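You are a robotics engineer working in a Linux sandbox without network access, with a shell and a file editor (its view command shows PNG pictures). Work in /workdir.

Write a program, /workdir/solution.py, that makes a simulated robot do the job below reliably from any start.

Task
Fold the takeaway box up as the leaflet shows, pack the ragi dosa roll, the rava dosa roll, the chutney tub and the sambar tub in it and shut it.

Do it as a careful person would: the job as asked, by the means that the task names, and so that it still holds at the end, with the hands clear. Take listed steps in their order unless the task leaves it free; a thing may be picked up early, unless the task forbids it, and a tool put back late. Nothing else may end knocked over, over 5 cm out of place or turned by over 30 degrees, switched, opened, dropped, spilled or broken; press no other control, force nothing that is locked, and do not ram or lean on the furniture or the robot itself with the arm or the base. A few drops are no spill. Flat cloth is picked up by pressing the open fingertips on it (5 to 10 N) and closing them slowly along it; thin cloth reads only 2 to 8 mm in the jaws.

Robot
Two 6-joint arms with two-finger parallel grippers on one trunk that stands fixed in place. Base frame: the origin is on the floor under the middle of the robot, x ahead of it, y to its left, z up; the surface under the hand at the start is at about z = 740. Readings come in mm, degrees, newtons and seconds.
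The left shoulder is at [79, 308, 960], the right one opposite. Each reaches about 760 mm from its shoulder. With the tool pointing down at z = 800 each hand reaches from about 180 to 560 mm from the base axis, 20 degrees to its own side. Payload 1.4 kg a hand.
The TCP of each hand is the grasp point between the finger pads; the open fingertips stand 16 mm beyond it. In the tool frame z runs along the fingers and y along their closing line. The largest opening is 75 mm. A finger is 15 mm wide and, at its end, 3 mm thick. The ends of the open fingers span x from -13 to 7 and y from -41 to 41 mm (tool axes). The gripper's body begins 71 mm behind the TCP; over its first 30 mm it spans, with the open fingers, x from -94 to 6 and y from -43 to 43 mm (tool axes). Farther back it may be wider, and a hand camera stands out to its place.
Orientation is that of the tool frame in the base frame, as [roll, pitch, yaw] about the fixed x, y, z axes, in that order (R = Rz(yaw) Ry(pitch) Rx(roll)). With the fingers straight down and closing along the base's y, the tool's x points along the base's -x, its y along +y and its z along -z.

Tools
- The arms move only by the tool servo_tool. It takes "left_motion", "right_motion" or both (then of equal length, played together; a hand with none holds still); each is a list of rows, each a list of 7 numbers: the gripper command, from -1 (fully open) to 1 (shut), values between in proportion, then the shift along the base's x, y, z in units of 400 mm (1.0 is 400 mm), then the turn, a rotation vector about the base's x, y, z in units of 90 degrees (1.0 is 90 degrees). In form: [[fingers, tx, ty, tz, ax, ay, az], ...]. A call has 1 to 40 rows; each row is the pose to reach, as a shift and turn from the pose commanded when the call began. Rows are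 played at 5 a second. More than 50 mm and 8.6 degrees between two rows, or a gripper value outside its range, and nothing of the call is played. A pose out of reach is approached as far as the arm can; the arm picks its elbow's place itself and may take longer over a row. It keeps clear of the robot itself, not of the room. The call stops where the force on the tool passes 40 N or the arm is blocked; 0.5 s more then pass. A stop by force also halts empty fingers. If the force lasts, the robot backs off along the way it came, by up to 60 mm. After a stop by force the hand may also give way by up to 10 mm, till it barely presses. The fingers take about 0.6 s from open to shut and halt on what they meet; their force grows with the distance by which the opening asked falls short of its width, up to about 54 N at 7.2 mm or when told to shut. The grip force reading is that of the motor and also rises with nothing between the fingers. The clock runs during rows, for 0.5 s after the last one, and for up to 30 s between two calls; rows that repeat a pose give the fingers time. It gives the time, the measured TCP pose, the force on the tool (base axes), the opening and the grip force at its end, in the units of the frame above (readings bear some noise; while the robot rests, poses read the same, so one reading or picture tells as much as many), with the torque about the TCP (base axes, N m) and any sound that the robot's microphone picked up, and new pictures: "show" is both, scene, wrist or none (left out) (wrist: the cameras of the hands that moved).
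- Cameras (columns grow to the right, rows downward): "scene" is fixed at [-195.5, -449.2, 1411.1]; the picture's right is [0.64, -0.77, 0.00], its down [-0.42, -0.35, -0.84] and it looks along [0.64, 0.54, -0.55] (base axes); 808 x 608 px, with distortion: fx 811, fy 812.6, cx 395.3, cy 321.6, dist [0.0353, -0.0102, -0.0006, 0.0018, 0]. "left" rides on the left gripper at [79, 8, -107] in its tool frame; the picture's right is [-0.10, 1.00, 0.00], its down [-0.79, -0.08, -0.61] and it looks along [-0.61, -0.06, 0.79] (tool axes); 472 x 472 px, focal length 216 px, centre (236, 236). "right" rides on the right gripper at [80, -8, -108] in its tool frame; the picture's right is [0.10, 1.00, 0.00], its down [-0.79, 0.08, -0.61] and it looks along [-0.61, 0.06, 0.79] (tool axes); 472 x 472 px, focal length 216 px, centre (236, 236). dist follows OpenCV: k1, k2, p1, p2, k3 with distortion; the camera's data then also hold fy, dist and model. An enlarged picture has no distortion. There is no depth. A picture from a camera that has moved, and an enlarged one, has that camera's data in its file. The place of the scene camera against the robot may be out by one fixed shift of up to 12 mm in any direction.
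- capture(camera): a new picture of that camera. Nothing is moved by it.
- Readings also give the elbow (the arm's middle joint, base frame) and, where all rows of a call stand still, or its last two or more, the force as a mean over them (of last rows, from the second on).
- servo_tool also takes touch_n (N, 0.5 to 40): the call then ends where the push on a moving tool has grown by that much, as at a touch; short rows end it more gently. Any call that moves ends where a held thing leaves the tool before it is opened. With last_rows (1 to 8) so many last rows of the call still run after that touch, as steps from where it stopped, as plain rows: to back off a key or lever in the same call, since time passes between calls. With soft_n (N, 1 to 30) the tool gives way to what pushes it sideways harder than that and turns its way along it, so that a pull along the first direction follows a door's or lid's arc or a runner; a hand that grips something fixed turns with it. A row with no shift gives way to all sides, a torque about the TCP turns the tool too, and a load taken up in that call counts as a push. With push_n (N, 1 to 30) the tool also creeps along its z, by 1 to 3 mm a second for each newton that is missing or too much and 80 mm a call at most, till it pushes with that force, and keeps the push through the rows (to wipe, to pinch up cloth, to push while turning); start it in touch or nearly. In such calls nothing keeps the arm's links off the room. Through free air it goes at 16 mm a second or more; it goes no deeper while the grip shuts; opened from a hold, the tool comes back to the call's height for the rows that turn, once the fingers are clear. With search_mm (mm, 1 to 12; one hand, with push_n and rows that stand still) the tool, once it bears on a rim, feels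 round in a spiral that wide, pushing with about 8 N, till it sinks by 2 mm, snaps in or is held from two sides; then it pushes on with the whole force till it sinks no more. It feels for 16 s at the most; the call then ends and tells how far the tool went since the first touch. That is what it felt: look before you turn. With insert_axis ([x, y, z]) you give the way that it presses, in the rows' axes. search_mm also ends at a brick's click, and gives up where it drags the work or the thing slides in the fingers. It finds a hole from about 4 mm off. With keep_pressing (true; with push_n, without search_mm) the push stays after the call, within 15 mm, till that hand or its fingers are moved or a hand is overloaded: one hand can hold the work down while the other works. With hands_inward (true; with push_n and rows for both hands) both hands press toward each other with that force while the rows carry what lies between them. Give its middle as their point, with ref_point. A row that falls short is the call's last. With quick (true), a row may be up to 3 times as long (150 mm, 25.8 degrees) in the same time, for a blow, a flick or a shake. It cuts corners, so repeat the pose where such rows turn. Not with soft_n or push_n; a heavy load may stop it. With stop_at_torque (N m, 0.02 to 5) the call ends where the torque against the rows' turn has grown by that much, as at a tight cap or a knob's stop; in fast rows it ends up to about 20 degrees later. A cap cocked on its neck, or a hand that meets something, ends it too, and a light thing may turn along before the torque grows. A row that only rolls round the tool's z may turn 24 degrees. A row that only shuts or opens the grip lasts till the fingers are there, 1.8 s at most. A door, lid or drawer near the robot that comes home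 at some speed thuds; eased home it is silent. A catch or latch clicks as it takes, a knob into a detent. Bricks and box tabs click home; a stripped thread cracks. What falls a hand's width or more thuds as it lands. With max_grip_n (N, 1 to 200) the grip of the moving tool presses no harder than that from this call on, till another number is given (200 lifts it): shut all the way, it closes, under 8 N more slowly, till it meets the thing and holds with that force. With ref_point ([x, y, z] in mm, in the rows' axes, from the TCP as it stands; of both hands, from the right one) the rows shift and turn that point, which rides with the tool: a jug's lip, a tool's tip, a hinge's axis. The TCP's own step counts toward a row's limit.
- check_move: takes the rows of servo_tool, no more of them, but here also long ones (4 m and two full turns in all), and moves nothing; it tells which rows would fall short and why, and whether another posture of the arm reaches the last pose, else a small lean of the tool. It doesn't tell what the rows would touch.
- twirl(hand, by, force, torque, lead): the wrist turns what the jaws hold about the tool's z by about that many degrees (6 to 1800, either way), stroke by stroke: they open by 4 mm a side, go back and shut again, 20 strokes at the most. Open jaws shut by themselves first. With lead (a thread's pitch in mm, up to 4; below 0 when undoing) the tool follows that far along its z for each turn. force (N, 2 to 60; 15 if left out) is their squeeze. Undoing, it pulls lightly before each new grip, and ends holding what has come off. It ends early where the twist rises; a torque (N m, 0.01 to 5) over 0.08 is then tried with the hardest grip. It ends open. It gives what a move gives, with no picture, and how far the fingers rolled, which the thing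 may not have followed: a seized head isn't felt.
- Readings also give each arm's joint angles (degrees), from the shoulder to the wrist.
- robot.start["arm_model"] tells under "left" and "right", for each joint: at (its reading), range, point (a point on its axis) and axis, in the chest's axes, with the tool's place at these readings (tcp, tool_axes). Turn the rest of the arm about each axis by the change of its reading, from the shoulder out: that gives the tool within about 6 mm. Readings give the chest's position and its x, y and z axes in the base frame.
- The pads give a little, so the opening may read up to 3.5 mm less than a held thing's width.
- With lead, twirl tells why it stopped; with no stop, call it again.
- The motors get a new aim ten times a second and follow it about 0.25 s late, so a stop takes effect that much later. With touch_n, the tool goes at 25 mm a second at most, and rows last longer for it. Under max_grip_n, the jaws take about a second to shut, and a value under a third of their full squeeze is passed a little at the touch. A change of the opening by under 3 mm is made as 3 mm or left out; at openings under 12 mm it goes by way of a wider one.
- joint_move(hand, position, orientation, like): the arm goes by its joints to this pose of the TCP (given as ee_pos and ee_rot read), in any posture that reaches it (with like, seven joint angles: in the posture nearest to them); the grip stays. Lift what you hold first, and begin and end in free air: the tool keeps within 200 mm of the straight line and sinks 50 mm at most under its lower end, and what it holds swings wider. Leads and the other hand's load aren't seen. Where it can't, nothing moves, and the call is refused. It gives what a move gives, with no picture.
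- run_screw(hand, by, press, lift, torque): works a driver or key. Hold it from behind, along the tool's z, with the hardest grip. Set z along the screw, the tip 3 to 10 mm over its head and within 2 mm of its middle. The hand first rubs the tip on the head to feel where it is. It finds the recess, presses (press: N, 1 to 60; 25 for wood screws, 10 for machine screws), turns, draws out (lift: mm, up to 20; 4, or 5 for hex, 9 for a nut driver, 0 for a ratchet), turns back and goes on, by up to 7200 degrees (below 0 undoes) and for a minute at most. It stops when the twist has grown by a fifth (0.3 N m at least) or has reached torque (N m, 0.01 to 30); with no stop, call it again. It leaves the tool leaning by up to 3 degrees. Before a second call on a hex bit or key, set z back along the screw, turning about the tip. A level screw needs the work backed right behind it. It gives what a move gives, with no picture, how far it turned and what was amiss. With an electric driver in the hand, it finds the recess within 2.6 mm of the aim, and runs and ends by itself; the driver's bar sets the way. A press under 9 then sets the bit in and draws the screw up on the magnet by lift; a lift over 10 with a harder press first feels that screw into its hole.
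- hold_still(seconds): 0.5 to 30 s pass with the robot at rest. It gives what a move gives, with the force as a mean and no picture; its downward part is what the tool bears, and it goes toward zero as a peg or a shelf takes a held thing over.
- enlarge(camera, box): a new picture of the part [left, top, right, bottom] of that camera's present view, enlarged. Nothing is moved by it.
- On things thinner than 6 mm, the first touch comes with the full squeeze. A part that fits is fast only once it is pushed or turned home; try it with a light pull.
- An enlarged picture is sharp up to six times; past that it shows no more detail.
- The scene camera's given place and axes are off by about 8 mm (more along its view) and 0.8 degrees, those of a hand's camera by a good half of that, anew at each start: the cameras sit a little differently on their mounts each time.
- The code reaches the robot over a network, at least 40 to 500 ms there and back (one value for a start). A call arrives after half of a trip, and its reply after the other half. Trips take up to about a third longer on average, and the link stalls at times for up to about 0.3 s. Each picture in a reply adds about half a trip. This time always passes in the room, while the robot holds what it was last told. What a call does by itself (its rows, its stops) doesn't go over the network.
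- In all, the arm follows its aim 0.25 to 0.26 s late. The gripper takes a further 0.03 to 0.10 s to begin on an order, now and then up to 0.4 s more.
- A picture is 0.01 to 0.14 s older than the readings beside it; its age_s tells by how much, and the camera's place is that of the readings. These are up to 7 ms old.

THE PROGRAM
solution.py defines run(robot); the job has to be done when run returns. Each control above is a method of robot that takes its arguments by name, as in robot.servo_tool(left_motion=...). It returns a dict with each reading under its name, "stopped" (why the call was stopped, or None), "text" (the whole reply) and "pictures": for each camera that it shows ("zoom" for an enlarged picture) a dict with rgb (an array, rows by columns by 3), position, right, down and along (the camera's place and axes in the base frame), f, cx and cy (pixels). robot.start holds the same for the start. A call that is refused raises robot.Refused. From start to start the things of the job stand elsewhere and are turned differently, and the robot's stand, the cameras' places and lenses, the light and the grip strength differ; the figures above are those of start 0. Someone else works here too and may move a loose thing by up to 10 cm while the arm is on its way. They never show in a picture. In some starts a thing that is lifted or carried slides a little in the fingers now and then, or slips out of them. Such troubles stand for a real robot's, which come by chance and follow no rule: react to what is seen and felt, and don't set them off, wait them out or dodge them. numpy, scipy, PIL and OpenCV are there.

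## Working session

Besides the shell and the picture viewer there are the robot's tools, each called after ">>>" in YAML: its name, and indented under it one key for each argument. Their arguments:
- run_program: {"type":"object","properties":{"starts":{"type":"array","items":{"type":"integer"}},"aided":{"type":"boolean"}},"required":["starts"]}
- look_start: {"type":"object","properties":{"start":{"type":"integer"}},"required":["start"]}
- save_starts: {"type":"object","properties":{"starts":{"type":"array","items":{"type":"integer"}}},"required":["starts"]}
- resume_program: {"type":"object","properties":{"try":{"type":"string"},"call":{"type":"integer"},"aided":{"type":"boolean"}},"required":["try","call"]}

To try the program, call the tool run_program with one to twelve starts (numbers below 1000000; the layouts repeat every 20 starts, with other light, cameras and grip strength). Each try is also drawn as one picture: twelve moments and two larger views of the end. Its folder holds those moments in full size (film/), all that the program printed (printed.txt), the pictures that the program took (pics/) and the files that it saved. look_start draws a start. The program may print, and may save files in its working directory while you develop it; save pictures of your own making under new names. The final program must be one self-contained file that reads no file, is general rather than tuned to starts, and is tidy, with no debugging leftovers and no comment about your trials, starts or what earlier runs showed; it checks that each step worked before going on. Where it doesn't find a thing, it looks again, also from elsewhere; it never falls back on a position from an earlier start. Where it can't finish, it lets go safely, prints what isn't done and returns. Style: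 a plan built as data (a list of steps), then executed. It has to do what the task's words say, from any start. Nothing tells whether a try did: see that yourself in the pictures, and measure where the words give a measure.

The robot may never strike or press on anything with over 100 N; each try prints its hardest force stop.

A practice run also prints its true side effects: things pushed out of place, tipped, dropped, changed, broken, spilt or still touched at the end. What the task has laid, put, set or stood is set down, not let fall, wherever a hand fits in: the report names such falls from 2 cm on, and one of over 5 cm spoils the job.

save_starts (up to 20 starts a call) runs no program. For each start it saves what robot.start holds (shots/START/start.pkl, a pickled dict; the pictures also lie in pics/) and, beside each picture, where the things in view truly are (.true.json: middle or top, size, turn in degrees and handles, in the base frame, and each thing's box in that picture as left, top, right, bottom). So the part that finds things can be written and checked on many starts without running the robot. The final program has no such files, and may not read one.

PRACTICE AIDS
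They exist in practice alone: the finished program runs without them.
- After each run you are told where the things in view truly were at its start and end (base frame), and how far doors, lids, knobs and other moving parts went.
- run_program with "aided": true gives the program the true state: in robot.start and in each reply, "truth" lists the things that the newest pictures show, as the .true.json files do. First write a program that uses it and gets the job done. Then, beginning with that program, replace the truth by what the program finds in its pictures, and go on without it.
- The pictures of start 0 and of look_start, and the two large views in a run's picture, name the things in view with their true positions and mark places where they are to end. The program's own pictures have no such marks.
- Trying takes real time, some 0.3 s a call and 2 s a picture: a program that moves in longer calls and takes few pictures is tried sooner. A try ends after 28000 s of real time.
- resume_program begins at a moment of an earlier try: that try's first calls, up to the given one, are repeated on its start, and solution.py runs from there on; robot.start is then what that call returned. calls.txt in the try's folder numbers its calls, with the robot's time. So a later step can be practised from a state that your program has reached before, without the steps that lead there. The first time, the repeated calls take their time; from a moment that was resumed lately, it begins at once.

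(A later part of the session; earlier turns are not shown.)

```bash
cd /workdir; sed -n 285,470p s/f_ops.py
```

```text
def wing_fold(cell, box, name):
    s = signs(name)[0]
    out, down = np.array([s, 0.0, 0]), np.array([0, -1.0, 0])
    grips = [(np.array([s * (WING_U + 33), 296.0]), aim(mix(down, -out, slant), camera * out))
             for camera, slant in ((1, 20), (1, 30), (-1, 5))]
    a, b = box.angles["back wall"], box.angles["lid"]
    schedules = [{"back wall": (a + first, a + last), "lid": (b + first / 2, b + last / 2)}
                 for first, last in ((0, 0), (0, 20), (14, 20), (14, 36))]
    spots = [(-s * u, v) for u, v in ((40, -30), (55, -50), (20, -55), (55, 0))]
    return GripFold(cell, box, name, 150, grips, schedules, spots, 16)


def flap_fold(cell, box, name):
    down, across = np.array([0, -1.0, 0]), np.array([1.0, 0, 0])
    grips = [(np.array([camera * u, FLAP_V + 22]), aim(mix(down, across, -0.6 * camera * u), camera * across))
             for camera in (1, -1) for u in (0, 25, 40)]  # off the middle, the fingers' broad side faces away from the wing
    a, b = box.angles["back wall"], box.angles["lid"]
    schedules = [{"back wall": (a + first, a + 7 - last), "lid": (b + first / 2, b - 7 - last / 2)}
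                 for first in (0, 20) for last in (4, 10)]
    spots = [(u, v) for u in (-55, 55) for v in (-50, 0, 50)]
    return GripFold(cell, box, name, 124, grips, schedules, spots, 18)


class FrontFold:
    """Raise the front wall, roll the inner wall over the ears and press its tabs home."""
    KEY_ROWS = [(-135, 60, 50, 0, 0, 0), (-135, 8, 50, 0, 0, 0), (-60, 24, 50, 0, 6, 0), (-3, 48, 35, 0, 6, 0),
                (-30, 45, 35, 52, 4, -6), (0, 22, 0, 30, 8, -8), (0, 11, 0, 30, 8, -15), (3, 54, 0, 0, 0, -22)]
    RAISING = [(-84, 23, 50), (-72, 21, 50), (-60, 16, 50), (-50, 15, 50), (-42, 17, 50), (-36, 28, 47), (-28, 36, 43),
               (-19, 41, 38), (-11, 45, 35), (-7, 48, 35)]
    ROLLING = [(-8, 64, 35, 0), (0, 82, 35, 20), (10, 83, 35, 52), (20, 78, 35, 52), (28, 68, 33, 52), (32, 57, 30, 52),
               (32, 46, 26, 50), (28, 36, 21, 43)]
    STRADDLING = [(-4, 44, 35, 62), (-4, 36, 30, 54), (-4, 28, 26, 48), (-4, 22, 21, 43)]
    loose = [FRONT_CREASES]

    def __init__(self, cell, box, name):
        self.cell, self.margin = cell, -100.0
        tree = cell.tree()
        tipped = turn(box.U, -2.5)
        raised = [(np.eye(3), 0 * UP), (tipped, box.origin - tipped @ box.origin + UP * 38)]
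        for hand, u, camera in itertools.product(HANDS, (0, -20, 20), (1, -1)):
            lane = Lane(cell, hand, box.at(u, -END_V), box.V, camera)
            work, margin = lane.judge(self.KEY_ROWS, tree)
            margin = min(margin, 30 - abs(u) / 4)
            if margin <= max(self.margin, 0):
                continue
            hold = Hold(cell, box, OTHER[hand], [(u, v) for v in (20, 35, 50, 65)], work, 18, push=box.V * 6)
            walls = [(f"{side} side", v) for side in SIDES.values() for v in (-30, 10)]
            grip = WallGrip(cell, box, [OTHER[hand]], walls, raised, work[:3])
            if min(margin, hold.margin, grip.margin) > self.margin:
                self.margin, self.lane, self.u = min(margin, hold.margin, grip.margin), lane, u
                self.hold, self.grip = hold, grip

    def get_under(self):
        """Slip the finger under the front, and tell how far; if that lies flat, the other hand lifts the box for it."""
        cell, lane, grip = self.cell, self.lane, self.grip
        front = np.vstack([cell.box.on(name, PANEL_POINTS[name]) for name in FRONT_CREASES]) - lane.crease
        end = front[np.argmin(front @ lane.inward)]
        entry, flat = min(end @ lane.inward, -104) + 14 + 4 * cell.retries, end[2] < 18
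        lane.feel_table(-135, 50, 0)
        level = (0, lane.drag)  # on a level path nothing holds the hand up
        lane.put(-135, 9, 50, 0, level)
        if flat:
            grip.take()
            tipped = turn(cell.box.U, -2.5) @ grip.R
            cell.arms.go(grip.hand, (grip.tip + UP * 38, tipped), step=10, rest=1)
            lane.stroke([(entry, z, 50, 0, *level) for z in (10, 7)], step=15)
            cell.arms.go(grip.hand, (grip.tip + UP * 9, tipped), step=8)
            grip.let_go()
        before = cell.box
        self.hold.down(sure=SURE / 2 if flat else SURE)  # the box may be propped up on the finger
        shift, spin = before.change_to(cell.box)
        lane.crease, lane.inward = spin @ lane.crease + shift, spin @ lane.inward
        if not flat:
            lane.put(entry, 9, 50, 0, level, step=15)
        return entry

    def raise_wall(self, entry, width):
        lane = self.lane
        lane.hold = self.hold
        if width:
            lane.stroke([(entry - 10, 42, 50, opening, 0, 0) for opening in (0, width)], step=15, rest=2)
        for x, z, lean in [(entry + 5, 17, 50)] + [row for row in self.RAISING if row[0] > entry + 9]:
            lane.track(x, z, lean, width, (2, -2), (9, 6))
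            if lane.felt()[0] > (12.5 if x < -55 else 19):  # farther in, the tip has to slip past a crease
                lane.put(*lane.where(), lean, width)
                raise Trouble("the finger jams against the front")
        lane.hold = None

    def run(self):
        cell, lane = self.cell, self.lane
        cell.travel(lane.hand, *lane.pose(-135, 60, 50, 0), 0)
        cell.confirm(lane.hand)
        lane.crease, lane.inward = cell.box.at(self.u, -END_V), cell.box.V
        if cell.box.angles["wall top"] + cell.box.angles["inner wall"] < 60:
            self.raise_wall(self.get_under(), 0)
            for row in self.ROLLING:
                lane.track(*row, (0, -9), (4, 1), finger=1)
        else:  # a front that has been rolled before falls back unless the outer finger stays on it
            self.raise_wall(self.get_under(), OPEN)
            for row in self.STRADDLING:
                lane.track(*row, (3, -9), (7, 1))
        for z, lean, width in ((22, 14, 36), (22, 4, 31), (17, 0, 30), (13, 0, 30), (13, 0, 30)):
            lane.track(-3, z, lean, width, (5, -22), (7, -4), rest=1)
        for width in (22, 14, 0, 0):
            with contextlib.suppress(Trouble):  # the jolt as the tabs scrape past the floor may stop a move
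                lane.put(-2, max(lane.where()[1], 13), 0, width, (4, -3), rest=2)
        if cell.arms.width(lane.hand) > 12:
            raise Trouble("the inner wall does not go down")
        x, z = lane.where() + [cell.arms.width(lane.hand) / 2, 0]
        for sunk, squeeze in enumerate((28, 20, 14, 10)):
            if cell.arms.clicks < 2:
                lane.put(x, z - sunk, 0, 0, (0, -19), rest=2, max_grip_n=squeeze)
        lane.put(x, z, 0, 0)
        lane.put(x - 11, 13, 0, 22, rest=2, max_grip_n=200)
        lane.put(x - 11, 75, 0, 22, step=20)
        lane.put(x, 75, 0, 0, rest=2)
        lane.put(x, 55, 0, 0)
        for push in (5, 12, 18):
            lane.put(x, max(lane.where()[1], 48), 0, 0, (0, -push), rest=2)
        lane.put(x, 62, 0, 0)
        lane.put(x, 100, 0, 0, step=25)
        note("clicks", cell.arms.clicks, quiet=True)
        if cell.arms.clicks >= 2:
            self.loose = ()
        cell.box = cell.box.folded(dict.fromkeys([*FRONT_CREASES, "left front ear", "right front ear"], 90))
        self.hold.off()


class BackFold:
    """Tilt the tray, set a finger under the lid near its hinge and lower the tray; then push the lid on over."""
    TILT, REACH = 40, 112
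    APPROACH = [(-335, 90, 50), (-265, 100, 60), (-190, 115, 68)]
    RAISING = [(40, 36, 72), (32, 42, 70), (22, 48, 68), (11, 54, 66), (0, 60, 62), (0, 72, 58), (0, 84, 55), (0, 95, 52)]
    CLOSING = [(25, 120, 50), (37, 120, 45), (48, 116, 40), (58, 110, 35), (68, 104, 30), (78, 98, 30)]
    loose = [BACK_CREASES]

    def __init__(self, cell, box, name):
        self.cell, self.margin = cell, -100.0
        tree = cell.tree()
        rows = [*self.APPROACH, *(self.raising(*state) for state in self.RAISING), *map(self.closing, self.CLOSING)]
        motion = [self.tilted(box, angle) for angle in (0, self.TILT / 2, self.TILT)]
        for hand, u, camera in itertools.product(HANDS, (0, -25, 25), (1, -1)):
            lane = Lane(cell, hand, box.at(u, END_V), -box.V, camera)
            work, margin = lane.judge([(*row, 0, 3, 0) for row in rows], tree)
            margin = min(margin, 30 - abs(u) / 4)
            if margin <= max(self.margin, 0):
                continue
            grip = WallGrip(cell, box, [OTHER[hand]], [("front wall", u)], motion, work[:len(rows) - 3])
            if min(margin, grip.margin) > self.margin:
                self.margin, self.lane, self.grip, self.u = min(margin, grip.margin), lane, grip, u

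    @staticmethod
    def tilted(box, angle):
        spin, pivot = turn(box.U, angle), box.at(0, -END_V)
        return spin, pivot - spin @ pivot

    def raising(self, tilt, rise, lean):
        return (2 * END_V * (1 - cos(tilt)) - self.REACH * cos(rise) - 4, 2 * END_V * sin(tilt) + self.REACH * sin(rise), lean)

    @staticmethod
    def closing(state):
        angle, along, lean = state
        return along * sin(angle) - 2, 56 + along * cos(angle), lean

    def run(self):
        cell, arms, lane, grip = self.cell, self.cell.arms, self.lane, self.grip
        grip.take()
        box = cell.box
        lane.crease, lane.inward = box.at(self.u, END_V), -box.V
        cell.travel(lane.hand, *lane.pose(*self.APPROACH[0], 0), 0)

        def holder(tilt, push=0 * UP, at=None):
            spin, shift = self.tilted(box, tilt)
            return pushing(grip.hand, spin @ grip.tip + shift, spin @ grip.R, push, at)

        def push(x, z, lean, tilt, rise, newtons):
            force = newtons * mix(UP, lane.inward, rise)
            arms.move({lane.hand: [pushing(lane.hand, *lane.pose(x, z, lean, 0), force)],
                       grip.hand: [holder(tilt, -force, lane.point(x, z))]}, step=20)
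            trace(lane, -1)

        arms.go(grip.hand, *(holder(tilt) for tilt in np.linspace(0, self.TILT, 9)), step=20)
        lane.stroke([(*row, 0, 0, 0) for row in self.APPROACH[1:]], step=30)
        for i, (tilt, rise, lean) in enumerate(self.RAISING):
```

```bash
cd /workdir; cat s/g_plan.py; cat s/b_box.py
```

```text
# ---------------------------------------------------------------- the plan

# A step works on its parts, in the order that suits the hands, till each one's progress has reached the aim.
# If that fails in so many tries, the least will do. place: where the box had best stand, front wall to the left.
# undone: tells whether later work has spoilt the step, so that it has to be done again.
Step = collections.namedtuple("Step", "what work parts progress aim least tries place undone", defaults=[lambda cell: False])
SETBACKS = 5  # how often the plan may go back


def angle(cell, name):
    return cell.box.angles[name]


def front_rolled(cell, name):
    rolled = min(cell.box.angles[crease] + 15 * (crease != "front wall") for crease in FRONT_CREASES)
    return rolled if cell.arms.clicks >= 2 else min(rolled, 82)


def back_raised(cell, name):
    return min(cell.box.angles["back wall"], cell.box.angles["lid"] + 12)


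def back_fell(cell):
    return angle(cell, "back wall") < 20 and not cell.packed


def lid_lowered(cell, name):
    angles = cell.box.angles
    allowance = 10 * (lid_turn(cell.box) > 143)  # so far down, a wing is hard to see, and splayed wide unless it is inside
    return min(angles["back wall"] + 8, angles["lid"] + 36, *(angles[name] + allowance for name in panels("wing")))


def lid_sprang_up(cell):
    return lid_turn(cell.box) < 160 and lid_lowered(cell, "lid") < 76


def lid_shut(cell, name):
    total = lid_turn(cell.box)
    allowance = np.clip(6 * (total - 171), 20, 45)  # the lower the lid, the flatter what is left outside has to lie
    return min(total - 90, *(cell.box.angles[name] + allowance for name in ("lid flap", *panels("wing"))))


def packed(cell, name):
    return -misplacement(cell, name)


def panels(ending):
    return [name for name in NAMES if name.endswith(ending)]


PLAN = [
    Step("stand the side walls up", SideFold, panels("side"), angle, 84, 78, 9, (390, 40, 170)),
    Step("fold the four ears in", ear_fold, panels("ear"), angle, 82, 76, 7, (390, 40, 180)),
    Step("roll the front wall over the ears", FrontFold, ["front wall"], front_rolled, 84, 80, 8, (390, 40, 180)),
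    Step("raise the back wall and the lid", BackFold, ["back wall"], back_raised, 32, 18, 5, (390, 100, 180), back_fell),
    Step("fold the lid's wings", wing_fold, panels("wing"), angle, 62, 52, 7, (365, 0, 270)),
    Step("fold the lid's flap", flap_fold, ["lid flap"], angle, 60, 50, 7, (365, 0, 270)),
    *(Step(f"pack the {name}", pack, [name], packed, -11, -22, 7, (365, 0, 270)) for name in PLACES),
    Step("lower the lid, wings inside", Lower, ["lid"], lid_lowered, 83, 80, 7, (385, 0, 268), lid_sprang_up),
    Step("shut the lid, flap inside", Shut, ["lid"], lid_shut, 87, 84, 7, None),
]


def carry_out(cell, index):
    """Do a step of the plan, looking at the box after each try; tells with which step to go on."""
    step = PLAN[index]
    tries = dict.fromkeys(step.parts, step.tries)
    BARRED.update({hand: [] for hand in HANDS})
    while todo := [part for part in step.parts if tries[part] and step.progress(cell, part) < step.aim]:
        def best_work(box):
            return max(((step.work(cell, box, part), part) for part in todo), key=lambda pair: pair[0].margin)

        work, part, former, troubled = None, todo[0], cell.box, False
        note_state(cell, step.what)
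        try:
            cell.retries = step.tries - tries[part]
            work, part = arrange(cell, best_work, step.place)
            cell.retries = step.tries - tries[part]
            work.run()
            cell.park()
        except Trouble as trouble:
            print(f"{part}: {trouble}")
            troubled = True
            cell.retreat()
        tries[part] -= 1
        try:
            cell.survey(work.loose if work else (), former, troubled or tries[part] < step.tries - 2)
        except Trouble as trouble:
            print(f"looking at the box: {trouble}")
            cell.retreat()
            cell.survey(work.loose if work else (), former, True)
        if part in PLACES and part not in cell.loads():
            cell.seek(part)
        note(f"{cell.arms.reading['t']:.0f}s", AB(part), f"{step.progress(cell, part):.0f}", *([f"({TRUTH[part]['now']:.0f})"] if "now" in TRUTH.get(part, {}) else []), same_line=True)
        for earlier in range(index):
            if PLAN[earlier].undone(cell):
                return earlier
    if min(step.progress(cell, part) for part in step.parts) < step.least:
        raise Trouble("it did not come out as it should")
    return index + 1


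def run(robot):
    cell, done, setbacks = Cell(robot), 0, 0
    try:
        for offset in SWEEPS:
            try:
                cell.explore(offset)
                break
            except Trouble as trouble:
                print(f"looking round: {trouble}")
                cell.retreat()
        else:
            raise Trouble("the things of the job were not found")
        cell.mirrored = abs(wrap(cell.box.yaw)) < 90
        while done < len(PLAN):
            before, done = done, carry_out(cell, done)
            setbacks += done < before
            if setbacks > SETBACKS:
                raise Trouble("the work keeps coming undone")
        print("The box is folded, packed and shut.")
    except Trouble as trouble:
        cell.retreat()
        print(f"Stopped, as {trouble}. Not done: " + "; ".join(step.what for step in PLAN[done:]))

# ----------------------------------------------------------------- the box

# In the box's frame u runs across and v toward the lid, from the middle of the base.
CARD = 3.0
SIDE_U, END_V, EAR_V, WALL = 91.6, 96.5, 93.2, 53.1
LID_V, FLAP_V, WING_U = 149.6, 332.8, 87.0


def panel_table():
    """name: (parent, point on the crease, direction away from the crease, outline), all as it lies flat."""
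    def strip(u0, v0, u1, v1):
        return [(-u0, v0), (u0, v0), (u1, v1), (-u1, v1)]

    table = {
        "base": (None, (0, 0), (0, 1), strip(SIDE_U, -END_V, SIDE_U, END_V)),
        "front wall": ("base", (0, -END_V), (0, -1), strip(93.5, -END_V, 93.5, -149.7)),
        "wall top": ("front wall", (0, -149.7), (0, -1), strip(89.5, -149.7, 89.5, -156.3)),
        "inner wall": ("wall top", (0, -156.3), (0, -1), strip(89.5, -156.3, 86.5, -207.5)),
        "back wall": ("base", (0, END_V), (0, 1), strip(92, END_V, 92, LID_V)),
        "lid": ("back wall", (0, LID_V), (0, 1), strip(WING_U, LID_V, WING_U, FLAP_V)),
        "lid flap": ("lid", (0, FLAP_V), (0, 1), strip(82, FLAP_V, 70, 377)),
    }
    for s, side in SIDES.items():
        table[f"{side} side"] = ("base", (s * SIDE_U, 0), (s, 0),
                                 [(s * SIDE_U, -94), (s * 144.8, -94), (s * 144.8, 94), (s * SIDE_U, 94)])
        wing = [(WING_U, 155), (110, 167), (125, 184), (133, 204), (133, 307), (WING_U, 325)]
        table[f"{side} lid wing"] = ("lid", (s * WING_U, 0), (s, 0), [(s * u, v) for u, v in wing])
        for t, end in ENDS.items():
            ear = [(95, EAR_V), (143, EAR_V), (143, 133), (133, 153), (95, 153)]
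            table[f"{side} {end} ear"] = (f"{side} side", (0, t * EAR_V), (0, t), [(s * u, t * v) for u, v in ear])
    return table


SIDES, ENDS = {1: "right", -1: "left"}, {-1: "front", 1: "back"}
PANELS = panel_table()
NAMES = list(PANELS)
PARENTS = [NAMES.index(parent or "base") for parent, _, _, _ in PANELS.values()]
CREASES = np.array([(*crease, 0.0) for _, crease, _, _ in PANELS.values()])
CREASE_LINES = np.array([(away[1], -away[0], 0.0) for _, _, away, _ in PANELS.values()])


def signs(name):
    """On which side of the base a panel hangs, along u and along v."""
    return np.sign(np.mean(PANELS[name][3], axis=0)).astype(int).tolist()


def spread(outline, step=10):
    """Points all over a convex outline."""
    outline = np.array(outline, np.float32)
    rim = [np.linspace(a, b, int(norm(b - a) / step) + 1, endpoint=False)
           for a, b in zip(outline, np.roll(outline, -1, axis=0))]
    grid = itertools.product(*(np.arange(lo + step, hi, step) for lo, hi in zip(outline.min(0), outline.max(0))))
    inside = [p for p in grid if cv2.pointPolygonTest(outline, (float(p[0]), float(p[1])), False) > 0]
    return np.vstack(rim + [np.reshape(inside, (-1, 2))])


PANEL_POINTS = {name: spread(panel[3]) for name, panel in PANELS.items()}


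class Box:
    """Where the box stands and how far each panel is folded."""

    def __init__(self, x, y, yaw, level, angles=None):
        self.origin, self.yaw, self.place = np.array([x, y, level], float), yaw, np.array([x, y, yaw], float)
        self.U, self.V = heading(yaw), heading(yaw + 90)
        self.angles, self.cache = {**dict.fromkeys(PANELS, 0.0), **(angles or {})}, None

    def moved(self, x, y, yaw):
        return Box(x, y, yaw, self.origin[2], self.angles)

    def folded(self, angles):
        return Box(*self.origin[:2], self.yaw, self.origin[2], {**self.angles, **angles})

    def at(self, u, v, z=0.0):
        return self.origin + times(u, self.U) + times(v, self.V) + times(z, UP)

    def frames(self):
        """For each panel, the shift and axes that take its flat (u, v, 0) into the room."""
        if self.cache is None:
            bends = turn(CREASE_LINES, [self.angles[name] for name in NAMES])
            shifts, axes = [self.origin + UP * CARD / 2], [np.column_stack([self.U, self.V, UP])]
            for parent, crease, bend in zip(PARENTS[1:], CREASES[1:], bends[1:]):
                axes.append(axes[parent] @ bend)
                shifts.append(shifts[parent] + (axes[parent] - axes[-1]) @ crease)
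            self.cache = np.array(shifts), np.array(axes)
        return self.cache

    def frame(self, name):
        return [part[NAMES.index(name)] for part in self.frames()]

    def on(self, name, flat):
        shift, axes = self.frame(name)
        return shift + np.asarray(flat, float) @ axes[:, :2].T

    def points(self, without=()):
        return np.vstack([self.on(name, PANEL_POINTS[name]) for name in PANELS if name not in without])

    def change_to(self, other):
        """Shift and turn that take points on this box to the same points on the other."""
        spin = turn(UP, other.yaw - self.yaw)
        return other.origin - spin @ self.origin, spin
```

```bash
cd /workdir; cat s/e_cell.py
```

```text
# ------------------------------------------------------------ the workplace

GOOD = 14.0  # margin with which a planned move counts as safe
STAND = 165.0  # the robot's stand reaches out this far over the table
UNSEEN = 530.0  # the hands go no farther out before the table has been seen
SWEEPS = (0, 60, -50)  # how far to the side the hands look the table over, time after time
SURE = 0.6  # how well a picture has to bear the box out


def fan(leans, azimuths=range(0, 360, 30), cameras=range(0, 360, 30)):
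    """Tool axes that point down, or lean from that, in every direction."""
    ways = [(0, 0)] * (0 in leans) + [(lean, a) for lean in leans if lean for a in azimuths]
    lean, azimuth, camera = np.array([(*way, c) for way in ways for c in cameras], float).T
    return aim(mix(-UP, heading(azimuth), lean), heading(camera)), lean


class Cell:
    """The robot, and what it knows of the table before it."""

    def __init__(self, robot):
        self.robot, self.arms = robot, Arms(robot)
        self.box, self.level, self.table_edge = None, TABLE, 0.0
        self.things, self.packed = {}, {}  # those on the table, and the (u, v, turn) of those in the box
        self.fixtures = np.array(list(itertools.product([UNSEEN], range(-700, 701, 20), TABLE + np.arange(0, 360, 20))))
        self.mirrored = False  # whether the blank lay with its front wall to the right
        self.cameras = {}  # each hand's tint and mount
        self.retries = 0  # how often the present piece of work has been tried in vain
        self.unfit = []  # hands and postures that have just failed to serve
        self.last_had = np.zeros(3)  # where to look first for a thing that is neither among those on the table nor in the box

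    def contents(self, box=None):
        box = box or self.box
        return {name: Thing(name, *box.at(u, v)[:2], box.yaw + yaw, TABLE + CARD) for name, (u, v, yaw) in self.packed.items()}

    def loads(self):
        return {**self.things, **self.contents()}

    def forget(self, name, place):
        self.things.pop(name, None), self.packed.pop(name, None)
        self.last_had = np.r_[place[:2], TABLE]

    def clutter(self, *without):
        """Points on all that is neither the box nor in it."""
        return np.vstack([self.fixtures] + [thing.points for name, thing in self.things.items() if name not in without])

    def tree(self, box=None, without=()):
        box_points = [] if box is None else [box.points(without)]
        return cKDTree(np.vstack([self.clutter()] + box_points))

    def travel(self, hand, tip, R, width):
        self.arms.travel(hand, tip, R, width, self.tree(self.box), self.level)

    def park(self, *hands):
        for hand in hands or HANDS:
            if norm(self.arms.sent(hand)[0] - PARKED[hand][0]) > 5:
                self.travel(hand, *PARKED[hand], self.arms.jaws[hand])

    def vantage(self, hand, points, wanted, distances=(300, 360, 420), camera=180):
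        """Bring a hand's camera to where it sees these points along a wanted direction; False if it can't."""
        R = np.tile(fan((0, 10, 20, 30, 40, 50), range(0, 360, 20))[0], (len(distances), 1, 1))
        distance = np.repeat(distances, len(R) // len(distances))
        sight = mix(R[..., 2], -R[..., 0], 11)
        eyes = (points.min(axis=0) + points.max(axis=0)) / 2 - times(distance, sight)
        tips = eyes - R @ CAMERA
        balls, margin = body(hand, tips, R, OPEN)
        tree = cKDTree(np.vstack([self.tree(self.box).data, points]))
        room = np.minimum(arm_gap(balls, self.arms.balls(OTHER[hand])), clearance(balls, tree) - 15)
        margin = np.minimum(np.minimum(margin, room), tips[:, 2] - self.level - 60)
        x, y, z = np.moveaxis((points[::len(points) // 80 + 1] - eyes[:, None]) @ R, -1, 0)
        shown = ((x < 0.14 * z) & (x > -0.55 * z) & (np.abs(y) < 0.8 * z - 0.6 * x)).mean(axis=1)
        score = 80 * shown - 40 * norm(sight - wanted) + 4 * R[..., 0] @ heading(camera) - 0.08 * distance
        best = np.argmax(score + 10 * np.minimum(margin, 15))
        if margin[best] > 5:
            self.arms.travel(hand, tips[best], R[best], OPEN, tree, self.level)
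        return margin[best] > 5

    def picture(self, hand):
        picture = self.robot.capture(camera=hand)["pictures"][hand]
        return picture, hand, self.arms.joints(hand), self.arms.balls(OTHER[hand])

    def look(self, hand):
        return View(*self.picture(hand), *self.cameras[hand])

    def sweep(self, offset):
        """Pictures of the whole table."""
        pictures = []
        for hand, s in zip(HANDS, (1, -1)):
            self.park(OTHER[hand])
            for x, y in ((560, 430 + offset), (290, 430 + offset), (290, 110 + offset), (560, 110 + offset)):
                row = np.linspace([x, s * y - 300, TABLE], [x, s * y + 300, TABLE], 21)
                if self.vantage(hand, row, unit(row[10] - [230, s * (0.8 * y + 30), 1120]), (340 + 0.2 * x,)):
                    pictures.append(self.picture(hand))
        self.park()
        return pictures

    def explore(self, offset):
        """Find the blank, the things and the leaflet, and learn from the blank how cameras and joints are off."""
        self.box, pictures, views = None, self.sweep(offset), []
        for hand in HANDS:
            tint = tint_of([picture for picture, by, _, _ in pictures if by == hand])
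            own = [picture for picture in pictures if picture[1] == hand]
            mounts = np.array([View(*picture, tint, np.zeros(3)).mount_error() for picture in own])
            self.cameras[hand] = tint, np.ma.median(np.ma.masked_invalid(mounts), axis=0).filled(0)
            views += [View(*picture, *self.cameras[hand]) for picture in own]
        card = [(from_above(views, lambda view: view.card - 0.5, TABLE), stencil(420, blank_shape))]
        guess, found = match(card, range(0, 360, 5))[0], []
        for place in (guess, match(card, guess[2] + np.arange(150, 211, 5))[0]):
            box = calibrate(Box(*place, TABLE), views)
            found.append((likeness(box, views), box))
        self.box = calibrate(max(found, key=lambda pair: pair[0])[1], views)
        self.take_stock(views)
        for hand, s in zip(HANDS, (1, -1)):
            for azimuth, camera in ((-90, 90), (-20, 270)):
                if self.vantage(hand, self.box.points(), mix(-UP, heading(s * azimuth), 35), (280, 320), s * camera):
                    views.append(self.look(hand))
            self.park(hand)
        self.box = calibrate(self.box, views)
        if min(fits(self.box, view) for view in views) < SURE:
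            raise Trouble("the pictures do not agree on where the blank lies")
        self.take_stock(views)

    def take_stock(self, views):
        missing = [name for name in LOOKS if not self.spot(name, views, 0.43)]
        known = np.vstack([self.box.points()] + [thing.points for thing in self.things.values()])
        self.table_edge, self.fixtures = read_table(views, known)
        if missing:
            raise Trouble(f"the {missing[0]} is not to be seen")

    def spot(self, name, views, least=0.5, within=np.inf):
        """Note where the pictures show a thing, on the table or in the box; False if they don't."""
        known = self.loads()
        taken = [known[other].foot[:2] for other in known if other != name and "platter" not in (name, other)]
        place, score = spot(name, views, taken)
        note("spot", name[:4], place, round(float(score), 2), quiet=True)
        if score < least or norm(place[:2] - self.last_had[:2]) > within:
            return False
        box, platter = self.box, self.things.get("platter")
        u, v, _ = (np.r_[place[:2], TABLE] - box.origin) @ np.column_stack([box.U, box.V, UP])
        self.things.pop(name, None), self.packed.pop(name, None)
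        if abs(u) < SIDE_U and abs(v) < END_V and box.angles["inner wall"] > 60:
            self.packed[name] = u, v, place[2] - box.yaw
        else:
            on_platter = name != "platter" and platter and norm(place[:2] - platter.foot[:2]) < 70
            self.things[name] = Thing(name, *place, TABLE + (4 if on_platter else 0))
        return True

    def seek(self, name):
        """Look for a thing from above: where it was last had, then all over the table."""
        points = self.last_had + 110 * heading(np.arange(0, 360, 30))
        for hand in sorted(HANDS, key=lambda hand: norm(self.last_had - SHOULDER[hand])):
            found = self.vantage(hand, points, -UP, (290, 340)) and self.spot(name, [self.look(hand)], within=190)
            self.park(hand)
            if found:
                return
        for offset in SWEEPS:
            if self.spot(name, [View(*picture, *self.cameras[picture[1]]) for picture in self.sweep(offset)], 0.43):
                return
        raise Trouble(f"the {name} is not to be seen")

    def survey(self, loose=(), former=None, thorough=False):
        """Look the box over from both sides, and from farther off if it is not as expected or things went wrong.

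        former: the box before the last piece of work, which may have come to nothing.
        """
        guesses, views = [self.box] + ([former.moved(*self.box.place)] if former else []), []
        for distances, lean in (((300, 360, 420), 30), ((440,), 12), ((400,), 45)):
            for hand in HANDS:
                toward = unit((self.box.origin - SHOULDER[hand]) * [0.4, 1, 0])
                if self.vantage(hand, np.vstack([box.points() for box in guesses]), mix(-UP, toward, lean), distances):
                    views.append(self.look(hand))
                self.park(hand)
            if thorough and lean == 30:
                continue
            self.box = find_again(guesses, views, loose)
            note_box("survey", self, views)
            support = [fits(self.box, view) for view in views] or [0]
            if min(support) > 0.75:
                break
            locked = min(guesses[0].angles[name] for name in FRONT_CREASES) > 75
            guesses, loose = guesses + [self.box], [*loose, *(LID_CREASES if locked else ALL_CREASES)]
        if np.mean(support) < SURE + 0.05:
            self.box = guesses[0]
            raise Trouble("the box cannot be made out")
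        for name in PLACES:
            if self.box.angles["back wall"] > 25 and self.box.angles["lid"] < 50:
                self.spot(name, views)

    def confirm(self, hand, *loose, held=None, sure=SURE):
        """See from where a hand stands now just how the box lies to it."""
        for _ in range(2):
            fit, box, bias = self.recognise(self.look(hand), loose, held)
            if fit >= sure - 0.04 * min(self.retries, 4) and norm(box.origin - self.box.origin) < 30:
                self.box, self.arms.bias[hand] = box, bias
                return
            self.arms.go(hand, (None,), rest=4, carrying=held is not None)
        self.unfit.append((hand, self.arms.command[hand]))
        raise Trouble("the box is not where it was")

    def recognise(self, view, loose, held):
        """How well the box fits one picture, the box so fitted, and the error of the camera's place."""
        others = [thing.points for thing in self.contents().values() if self.box.angles["lid"] < 50]
        view.hide(np.vstack(others + [view.eye if held is None else held]), 10)
        found = []
        for sprung in [[]] + [[{name: self.box.angles[name] + np.arange(-27, 10, 3)} for name in loose]] * bool(loose):
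            view.shift(-view.error)
            box = refine(scan(self.box, [view], sprung), [view], (12, 9, 7, 5, 4, 3), dict.fromkeys(loose, 4.0), drift=10)
            note_box("confirm", self, [view], box)
            found.append((fits(box, view) - 0.08 * len(found), box, view.error[3:]))
            if found[0][0] > 0.75:
                break
        return max(found, key=lambda option: option[0])

    def retreat(self):
        """Let go, take both hands away from whatever they are at, and park them."""
        arms, tree = self.arms, self.tree(self.box)
        for hand in sorted(HANDS, key=lambda hand: -arms.pose(hand)[0][2]):
            tip, R = arms.pose(hand)
            gripping = arms.grip(hand) > 1 and arms.width(hand) > 0.8
            width = min(arms.width(hand) + 26 * gripping, OPEN)
            ways = unit([-R[:, 2], UP - R[:, 2], UP, *(UP + heading(a) for a in range(0, 360, 45))])
            balls, margin = body(hand, tip + times([[25], [50], [75]], ways), R * np.ones((3, len(ways), 1, 1)), width)
            room = np.minimum(clearance(balls, tree), arm_gap(balls, arms.balls(OTHER[hand]))).clip(max=25).mean(axis=0)
            if not gripping and clearance(body(hand, tip, R, width)[0], tree) > 40 and tip[2] > self.level + 60:
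                continue
            for way in ways[np.argsort(-room - 3 * np.minimum(margin.min(axis=0), 0) + np.arange(len(ways)).clip(max=3) * 2)][:4]:
                with contextlib.suppress(Trouble):
                    arms.go(hand, (arms.pose(hand)[0], R, width), step=15, rest=3, max_grip_n=200)
                    arms.go(hand, (tip + 75 * way,), step=15)
                    break
        for hand in HANDS * 2:
            with contextlib.suppress(Trouble):
                self.park(hand)
        while self.unfit:
            hand, posture = self.unfit.pop()
            BARRED[hand].append(posture)

    def free(self, box, poses):
        """Room round the box at each of these (x, y, yaw), and whether the table bears it there."""
        local = (box.points()[::5] - box.origin) @ np.column_stack([box.U, box.V, UP])
        x, y, yaw = np.asarray(poses, float).T
        tree, room = self.tree(), np.full(len(x), 30.0)
        for u, v, z in local:
            points = np.c_[x + u * cos(yaw) - v * sin(yaw), y + u * sin(yaw) + v * cos(yaw), np.full(len(x), self.level + z)]
            room = np.minimum.reduce([room, tree.query(points, distance_upper_bound=30)[0], points[:, 0] - STAND + 60 * (z < 15)])
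        borne = x - SIDE_U * np.abs(cos(yaw)) - END_V * np.abs(sin(yaw)) - self.table_edge + 30
        return np.minimum(room, borne)


def judge(hand, tips, R, widths, forces, tree):
    """Balls that a hand sweeps in a piece of work, as it is and as it is commanded, and its least margin."""
    balls, margin = body(hand, tips, R, widths)
    aimed, aimed_margin = body(hand, *pushing(hand, tips, R, forces), widths)
    least = min(margin.min(), aimed_margin.min() + 8, clearance(balls, tree).min() * 2)
    return np.concatenate([balls, aimed]), least


class Hold:
    """One hand's shut fingers pressing the box to the table, or standing as a stop for it, while the other works."""
    AXES, LEANS = fan((0, 15, 28, 40))
    HOVER = 85

    def __init__(self, cell, box, hand, spots, work, weight, later=(), push=0 * UP, facing=0 * UP):
        """facing: for a stop, the way from it to the box."""
        self.cell, self.hand, self.weight, self.box, self.aside = cell, hand, weight, box, -10 * facing
        tips = np.repeat(box.at(*np.transpose(spots), CARD * (1 - norm(facing))), len(self.AXES), axis=0)
        R = np.tile(self.AXES, (len(spots), 1, 1))
        tips += times(overhang(R), UP)
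        balls = body(hand, tips, R, 0)[0]
        over = np.maximum(balls[..., 2] - cell.level - WALL - CARD, 0)
        girth = np.sqrt(np.maximum(RADII ** 2 - over ** 2, 0))
        back = np.maximum(overhang(R, facing), np.max(((balls - tips[:, None]) @ facing + girth) * (girth > 0), axis=1))
        tips -= times(back, facing)
        cost = np.tile(self.LEANS, len(spots)) * 0.3 + np.repeat(np.arange(len(spots)), len(self.AXES))
        cost += 0.4 * back * norm(facing)
        balls, margin = body(hand, tips, R, 0)
        self.margin = -100.0
        keep = margin > 0
        if not keep.any():
            return
        tips, R, cost, balls, margin = tips[keep], R[keep], cost[keep], balls[keep], margin[keep]
        aimed_tips, aimed_R = pushing(hand, tips, R, -weight * UP - push)
        aimed, aimed_margin = body(hand, aimed_tips, aimed_R, 0)
        tree = cKDTree(np.vstack([cell.clutter()] + [state.points(without=("base",)) for state in (box, *later)]))
        margin = np.minimum(margin + 10, aimed_margin + 15)
        for lift in (45, self.HOVER):
            margin = np.minimum(margin, 3 * body(hand, tips + self.aside + UP * lift, R, 0)[1] + 3)
        for sweep in (balls, aimed):
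            margin[margin > 0] = np.minimum(margin[margin > 0], arm_gap(sweep[margin > 0], work) + 10)
        for lift in (0, 30, 60, self.HOVER):
            room = clearance(balls[margin > 0] + self.aside + UP * lift, tree, True)
            margin[margin > 0] = np.minimum(margin[margin > 0], 2 * room)
        best = np.argmax(np.minimum(margin, 26) - cost - 0.12 * norm(aimed_tips - tips) - 100 * (margin <= 0))
        self.margin, self.tip, self.R = margin[best], tips[best], R[best]

    def against(self, push):
        """The row that holds the box against the other hand's push."""
        return pushing(self.hand, self.tip, self.R, -self.weight * UP - 0.6 * push * [1, 1, 0])

    def down(self, sure=SURE):
        cell, hand = self.cell, self.hand
        cell.travel(hand, self.tip + self.aside + UP * self.HOVER, self.R, 0)
        cell.confirm(hand, sure=sure)
        shift, spin = self.box.change_to(cell.box)
        tip = spin @ self.tip + shift
        cell.arms.go(hand, (tip + self.aside + UP * 40,), (tip + self.aside + UP * 8,), (tip + UP * 8,), step=16)
        cell.arms.go(hand, pushing(hand, tip - UP * 2, self.R, -7 * UP), step=5, rest=1)
        self.tip = cell.arms.pose(hand)[0]
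        cell.arms.go(hand, self.against(0 * UP), step=8)

    def off(self):
        self.cell.park(OTHER[self.hand])
        tip = self.cell.arms.pose(self.hand)[0]
        self.cell.arms.go(self.hand, (tip, self.R), (tip + UP * 8,), (tip + self.aside + UP * 10,),
                          (tip + self.aside + UP * self.HOVER,), step=16)


class Lane:
    """The upright plane across a crease, in which a hand pushes a panel over: x runs inward, z up."""

    def __init__(self, cell, hand, crease, inward, camera):
        self.cell, self.hand, self.crease, self.inward = cell, hand, crease, inward
        self.camera, self.hold = camera, None
        self.drag = 0.0  # the push that it takes to lower the hand through free air

    def point(self, x, z):
        return self.crease + times(x, self.inward) + times(z, UP)

    def pose(self, x, z, lean, width, finger=-1):
        """The hand's pose with its outer (-1) or inner (1) finger at a point."""
        R = aim(mix(-UP, self.inward, lean), self.camera * np.cross(self.inward, UP))
        return self.point(x, z) - times(finger * width / 2, mix(self.inward, UP, lean)), R

    def judge(self, rows, tree):
        """Rate rows of (x, z, lean, opening, push inward, push up)."""
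        x, z, lean, width, push, lift = np.array(rows, float).T
        return judge(self.hand, *self.pose(x, z, lean, width), width, times(push, self.inward) + times(lift, UP), tree)

    def finger(self, finger=-1):
        tip, R = self.cell.arms.pose(self.hand)
        return tip + finger * R[:, 1] * np.sign(R[:, 1] @ self.inward) * self.cell.arms.width(self.hand) / 2

    def where(self, finger=-1):
        offset = self.finger(finger) - self.crease
        return np.array([offset @ self.inward, offset[2]])

    def felt(self, finger=-1):
        force = self.cell.arms.force(self.hand, self.finger(finger))
        return np.array([force @ self.inward, force[2] + self.drag])

    def stroke(self, rows, finger=-1, step=9, rest=0, **options):
        """Go through rows of (x, z, lean, opening, push inward, push up) in one go."""
        forces = [self.inward * row[4] + UP * (row[5] - self.drag) for row in rows]
        paths = {self.hand: [(*pushing(self.hand, *self.pose(*row[:4], finger), force, self.point(*row[:2])), row[3])
                             for row, force in zip(rows, forces)]}
        if self.hold:
            paths[self.hold.hand] = [self.hold.against(force) for force in forces]
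        self.cell.arms.move(paths, step, rest, **options)
        trace(self, finger)

    def put(self, x, z, lean, width, force=(0, 0), **options):
        self.stroke([(x, z, lean, width, *force)], **options)

    def track(self, x, z, lean, width, least, most, finger=-1, rest=0):
        """Go to a point, making up for the force met so far, within bounds."""
        self.put(x, z, lean, width, np.clip(self.felt(finger), least, most), finger=finger, rest=rest)

    def feel_table(self, x, lean, width):
        """Lower the outer finger to the table, and count heights from there."""
        below = overhang(self.pose(x, 0, lean, width)[1]) * (width == 0)
        self.put(x, below + 23, lean, width, step=20)
        readings = []
        for z in below + np.arange(18, -17, -2):
            self.put(x, z, lean, width, rest=1)
            readings.append((self.where()[1] - z, -self.felt()[1]))
            lag, push = readings[-1] - np.median(readings, axis=0)
            if lag > 1.3 and push > 3:
                break
        self.crease = self.crease + UP * (self.where()[1] - below)
        self.drag = np.median(readings, axis=0)[1]


class WallGrip:
    """A hand gripping a standing wall, to shift or tilt the box by it."""

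    def __init__(self, cell, box, hands, walls, motion, work=None):
        """motion: the turns and shifts, as (R, t), that the box is to go through."""
        self.cell, self.margin, best = cell, -100.0, -1e9
        turns, shifts = map(np.array, zip(*motion))
        for wall, along in walls:
            _, crease, away, _ = PANELS[wall]
            flat = np.add(crease, np.multiply(away, 28)) + along * np.abs(away[::-1])
            tip = box.on(wall, flat) if wall != "front wall" else box.at(along, -EAR_V, 27)
            line = box.U * away[1] - box.V * away[0]
            tree = cell.tree(box, without=(wall, "wall top", "inner wall") if wall == "front wall" else (wall,))
            for hand, camera, lean in itertools.product(hands, (1, -1), (0, 15, -15, 30, -30)):
                R = aim(mix(-UP, line, lean), camera * line)
                before, margin = body(hand, tip - np.outer((0, 30, 65), R[:, 2]), R * np.ones((3, 1, 1)), 44)
                balls, on_way = body(hand, turns @ tip + shifts, turns @ R, 10)
                after = body(hand, turns[-1] @ (tip - 60 * R[:, 2]) + shifts[-1], turns[-1] @ R, 30)[1]
                margin = min(margin.min(), on_way.min(), after)
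                if margin < 0:
                    continue
                others = body(OTHER[hand], *PARKED[OTHER[hand]], OPEN)[0] if work is None else work
                margin = min(margin + 5, arm_gap(balls, others).min() + 10, 2 * clearance(before, tree).min() + 10)
                score = min(margin, 30) - 0.25 * abs(lean) - 0.02 * abs(along)
                if score > best:
                    best, self.margin, self.hand, self.tip, self.R, self.box = score, margin, hand, tip, R, box
                    self.thickness = 9 if wall == "front wall" else CARD

    def take(self):
        cell, hand = self.cell, self.hand
        cell.travel(hand, self.tip - 65 * self.R[:, 2], self.R, 44)
        cell.confirm(hand)
        shift, spin = self.box.change_to(cell.box)
        self.tip, self.R = spin @ self.tip + shift, spin @ self.R
        cell.arms.go(hand, (self.tip - 50 * self.R[:, 2], self.R), (self.tip,), step=25)
        cell.arms.go(hand, (None, None, 0), rest=3)
        if not 0.8 < cell.arms.width(hand) < self.thickness + 4:
            raise Trouble("the wall is not in the jaws")

    def let_go(self):
        tip, R = self.cell.arms.sent(self.hand)
        self.cell.arms.go(self.hand, (tip, R, 32), rest=2)
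        self.cell.arms.go(self.hand, (tip - 65 * R[:, 2],), step=25)
```

```bash
cd /workdir; sed -n 468,612p s/f_ops.py; head -5 runs/110_start219/calls.txt; wc -l runs/110_start219/calls.txt; ls runs/110_start219/pics | tail -5; ls runs/110_start219/
```

```text
        arms.go(grip.hand, *(holder(tilt) for tilt in np.linspace(0, self.TILT, 9)), step=20)
        lane.stroke([(*row, 0, 0, 0) for row in self.APPROACH[1:]], step=30)
        for i, (tilt, rise, lean) in enumerate(self.RAISING):
            push(*self.raising(tilt, rise, lean), tilt, rise, min(2 * i, 4))
        for state in self.CLOSING[:2]:
            push(*self.closing(state), 0, 90 + state[0], 3)
        arms.go(grip.hand, (grip.tip, grip.R))
        arms.go(grip.hand, (None, None, 28), rest=2)
        away = grip.tip + UP * 46
        arms.go(grip.hand, (away - box.V * 3,), (away - box.V * 70,), step=15)
        for state in self.CLOSING[2:]:
            lane.put(*self.closing(state), 0, (1, -3), step=15)
        lane.stroke([(*self.closing(state), 0, 0, -3) for state in self.CLOSING[-2:1:-1]], step=25)
        arms.go(grip.hand, (away - box.V * 26, None, OPEN), (grip.tip - box.V * 26,), step=15)
        arms.go(grip.hand, (grip.tip - box.V * 6, None, 0), step=8, rest=3)
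        lane.stroke([(x, z, 50, 0, 0, 0) for x, z in ((60, 150), (20, 170), (-30, 175), (-90, 175), (-130, 190))], step=30)
        grip.let_go()
        cell.box = box.folded({"back wall": 43, "lid": 35})


# ----------------------------------------------------------------- packing

PLACES = {"ragi dosa roll": (55, 4), "rava dosa roll": (10, 4), "chutney tub": (-46, 40), "sambar tub": (-46, -33)}


def misplacement(cell, name):
    """How far a thing is from its place in the box, where it leaves room for the rest, the wings and the flap."""
    if name not in cell.packed:
        return 1000.0
    du, dv, yaw = np.subtract(cell.packed[name], (*PLACES[name], 0))
    return max(abs(du) + 70 * abs(sin(yaw)) * ("roll" in name), 0.7 * abs(dv))


def pack(cell, box, name):
    """A tub that no one grip takes from where it stands into the box is brought to a handier place first."""
    work = Pack(cell, box, name)
    if work.margin < 5 and "tub" in name and name in cell.things:
        stops = cell.things[name].foot + 130 * heading(np.arange(0, 360, 20))
        crowded = (cell.tree(box).query(stops)[0] < 80) | (stops[:, 0] < cell.table_edge + 60)
        awkward = np.abs(np.minimum(*(norm(stops - shoulder) for shoulder in SHOULDER.values())) - 360) + 1000 * crowded
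        if awkward.min() < 1000:
            fetch = Pack(cell, box, name, stops[np.argmin(awkward)])
            fetch.margin = min(fetch.margin + 12, 5)  # a last resort is tried even with no room to spare
            return max(work, fetch, key=lambda option: option.margin)
    return work


class Pack:
    """Take a roll or a tub and set it down at its place in the box, or at a stop on the way; a roll is to lie along v."""
    loose = ()

    def __init__(self, cell, box, name, stop=None):
        self.cell, self.name, self.stop, self.margin, best = cell, name, stop, -100.0, -1e9
        contents = cell.contents(box)
        thing = self.thing = contents.pop(name, None) or cell.things[name]
        self.roll = "roll" in name
        # The jaws never shut on a roll so far as to dent it.
        self.opening, self.closed, self.squeeze = (44 if name in cell.packed else 50, 27.2, 4.5) if self.roll else (72, 0, 9)
        across = thing.yaw + (np.array([0, 180]) if self.roll else np.arange(0, 360, 20))
        placed = box.yaw + (np.array([0, 180]) if self.roll else np.arange(0, 360, 30))
        slants = (12, 24, 31, 36, 41, 46) + (() if stop is None else (52, 58, 64))
        leans, cants = [0] + [s * slant for slant in slants for s in (1, -1)], (0, 12, -12) if self.roll else (0,)
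        across, placed, lean, cant = np.array(list(itertools.product(across, placed, leans, cants))).T

        def axes(closing):
            along = heading(closing + 90)
            return aim(mix(mix(-UP, heading(closing), cant), along, lean), along)

        R0, R1 = axes(across), axes(placed)
        height = np.maximum(overhang(R0) + 3 + 25 * np.abs(sin(cant)), 7)
        offset = times(height, UP) + times(8 * np.tan(np.radians(np.abs(lean))), R0[..., 2] * [1, 1, 0])
        pick = thing.foot + offset
        put = self.goal(box) + np.einsum("nij,nkj,nk->ni", R1, R0, offset)
        tree = cKDTree(np.vstack([cell.clutter(name, "platter"), box.points(without=("base",))]
                                 + [other.points for other in contents.values()]))
        line_of_sight = np.linspace(self.stand_off(pick, R0) + R0 @ CAMERA, pick, 12)[:8]
        in_view = 3 * tree.query(line_of_sight, distance_upper_bound=30)[0].min(axis=0) - 20
        for hand in HANDS:
            margin = np.minimum(1.5 * inverse(hand, pick, R0)[1] - 12, in_view)
            for tips, R, width in ((pick, R0, self.opening), (self.stand_off(pick, R0), R0, self.opening),
                                   (pick + UP * 40, R0, self.opening),
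                                   *((put + UP * lift, R1, thing.size[0] + 6) for lift in (0, 35, 70))):
                balls, room = body(hand, tips, R, width)
                floor = (balls[:, :, 2] - RADII)[:, BEHIND > 25].min(axis=1) - cell.level
                margin = np.minimum.reduce([margin, room + 12, 4 * room, 3 * clearance(balls, tree) + 12, 3 * floor])
            score = np.minimum(margin, 24) - 0.15 * np.abs(lean) - 0.4 * np.abs(cant)
            i = np.argmax(score)
            if score[i] > best:
                best, self.margin, self.hand = score[i], margin[i], hand
                self.pick, self.put_axes = (pick[i], R0[i]), R1[i]

    def goal(self, box):
        return box.at(*PLACES[self.name], CARD + 1) if self.stop is None else self.stop + UP

    @staticmethod
    def stand_off(tip, R):
        return tip + 30 * (UP - R[..., 2])

    def sight(self, tolerance):
        """Correct the thing's place and the grip by the hand's camera; along a low line of sight that tells little."""
        cell, before, (tip, R), view = self.cell, self.thing, self.pick, self.cell.look(self.hand)
        cell.forget(self.name, before.foot)
        if not cell.spot(self.name, [view], 0.4):
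            raise Trouble(f"the {self.name} is not where it was")
        seen = cell.loads()[self.name]
        cell.forget(self.name, seen.foot)
        ray, shift = unit(seen.foot + UP * seen.size[2] - view.eye), seen.foot - before.foot
        ahead = unit(ray * [1, 1, 0])
        shift -= ahead * np.clip(shift @ ahead, -40, 40) * ramp(-ray[2], sin(58), sin(27))
        askew = self.roll * wrap(2 * (seen.yaw - before.yaw)) / 2
        if norm(shift) > tolerance or abs(askew) > 12:
            raise Trouble(f"the {self.name} is not where it was")
        foot, spin = before.foot + shift, turn(UP, askew)
        tip, R = foot + spin @ (tip - before.foot), spin @ R
        nearer = unit(R[:, 0] * [1, 1, 0]) * np.sign(R[:2, 0] @ (SHOULDER[self.hand] - tip)[:2])
        tips = [tip + nearer * k for k in range(0, 25 if self.roll else 10, 3) if inverse(self.hand, tip + nearer * k, R)[1] > 5]
        if not tips:
            raise Trouble(f"the {self.name} is out of reach")
        self.thing, self.pick = Thing(self.name, *foot[:2], seen.yaw, foot[2]), (tips[0], R)
        return self.pick

    def take(self):
        arms, hand = self.cell.arms, self.hand
        self.cell.travel(hand, self.stand_off(*self.pick), self.pick[1], self.opening)
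        for height in (32, 0):
            tip, R = self.sight(10 + height / 2)
            arms.go(hand, (tip + height * (UP - R[:, 2] / 4), R), step=12, rest=1)
        arms.go(hand, (None, None, self.thing.size[0] + 2), rest=2)
        arms.go(hand, (None, None, self.closed), rest=7, max_grip_n=self.squeeze)
        while self.roll and arms.grip(hand) < 1.7 and self.closed > 22:  # on its side, a roll is narrower
            self.closed -= 3.1
            arms.go(hand, (None, None, self.closed), rest=5)
        note("  held %.1f %.1f" % (arms.width(hand), arms.grip(hand)), quiet=True)
        self.load = (self.thing.points[::3] - tip) @ R
        if not self.holding():
            arms.go(hand, (None, None, self.opening), rest=4, max_grip_n=200)
            raise Trouble(f"the {self.name} is not in the jaws")

    def holding(self):
        return self.cell.arms.grip(self.hand) > 1 and abs(self.cell.arms.width(self.hand) - self.thing.size[0] + 3) < 10

    def set_down(self, tip, R):
        arms, hand = self.cell.arms, self.hand
        with contextlib.suppress(Trouble):
            arms.go(hand, (tip + UP * 12, R), step=15, carrying=True)
1 1.0 s servo_tool
2 2.8 s servo_tool
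3 2.9 s capture
4 4.5 s servo_tool
5 4.5 s capture
881 runs/110_start219/calls.txt
941_left.png
944_right.json
944_right.png
947_right.json
947_right.png
calls.txt
film
film.png
pics
printed.txt
solution.py
```

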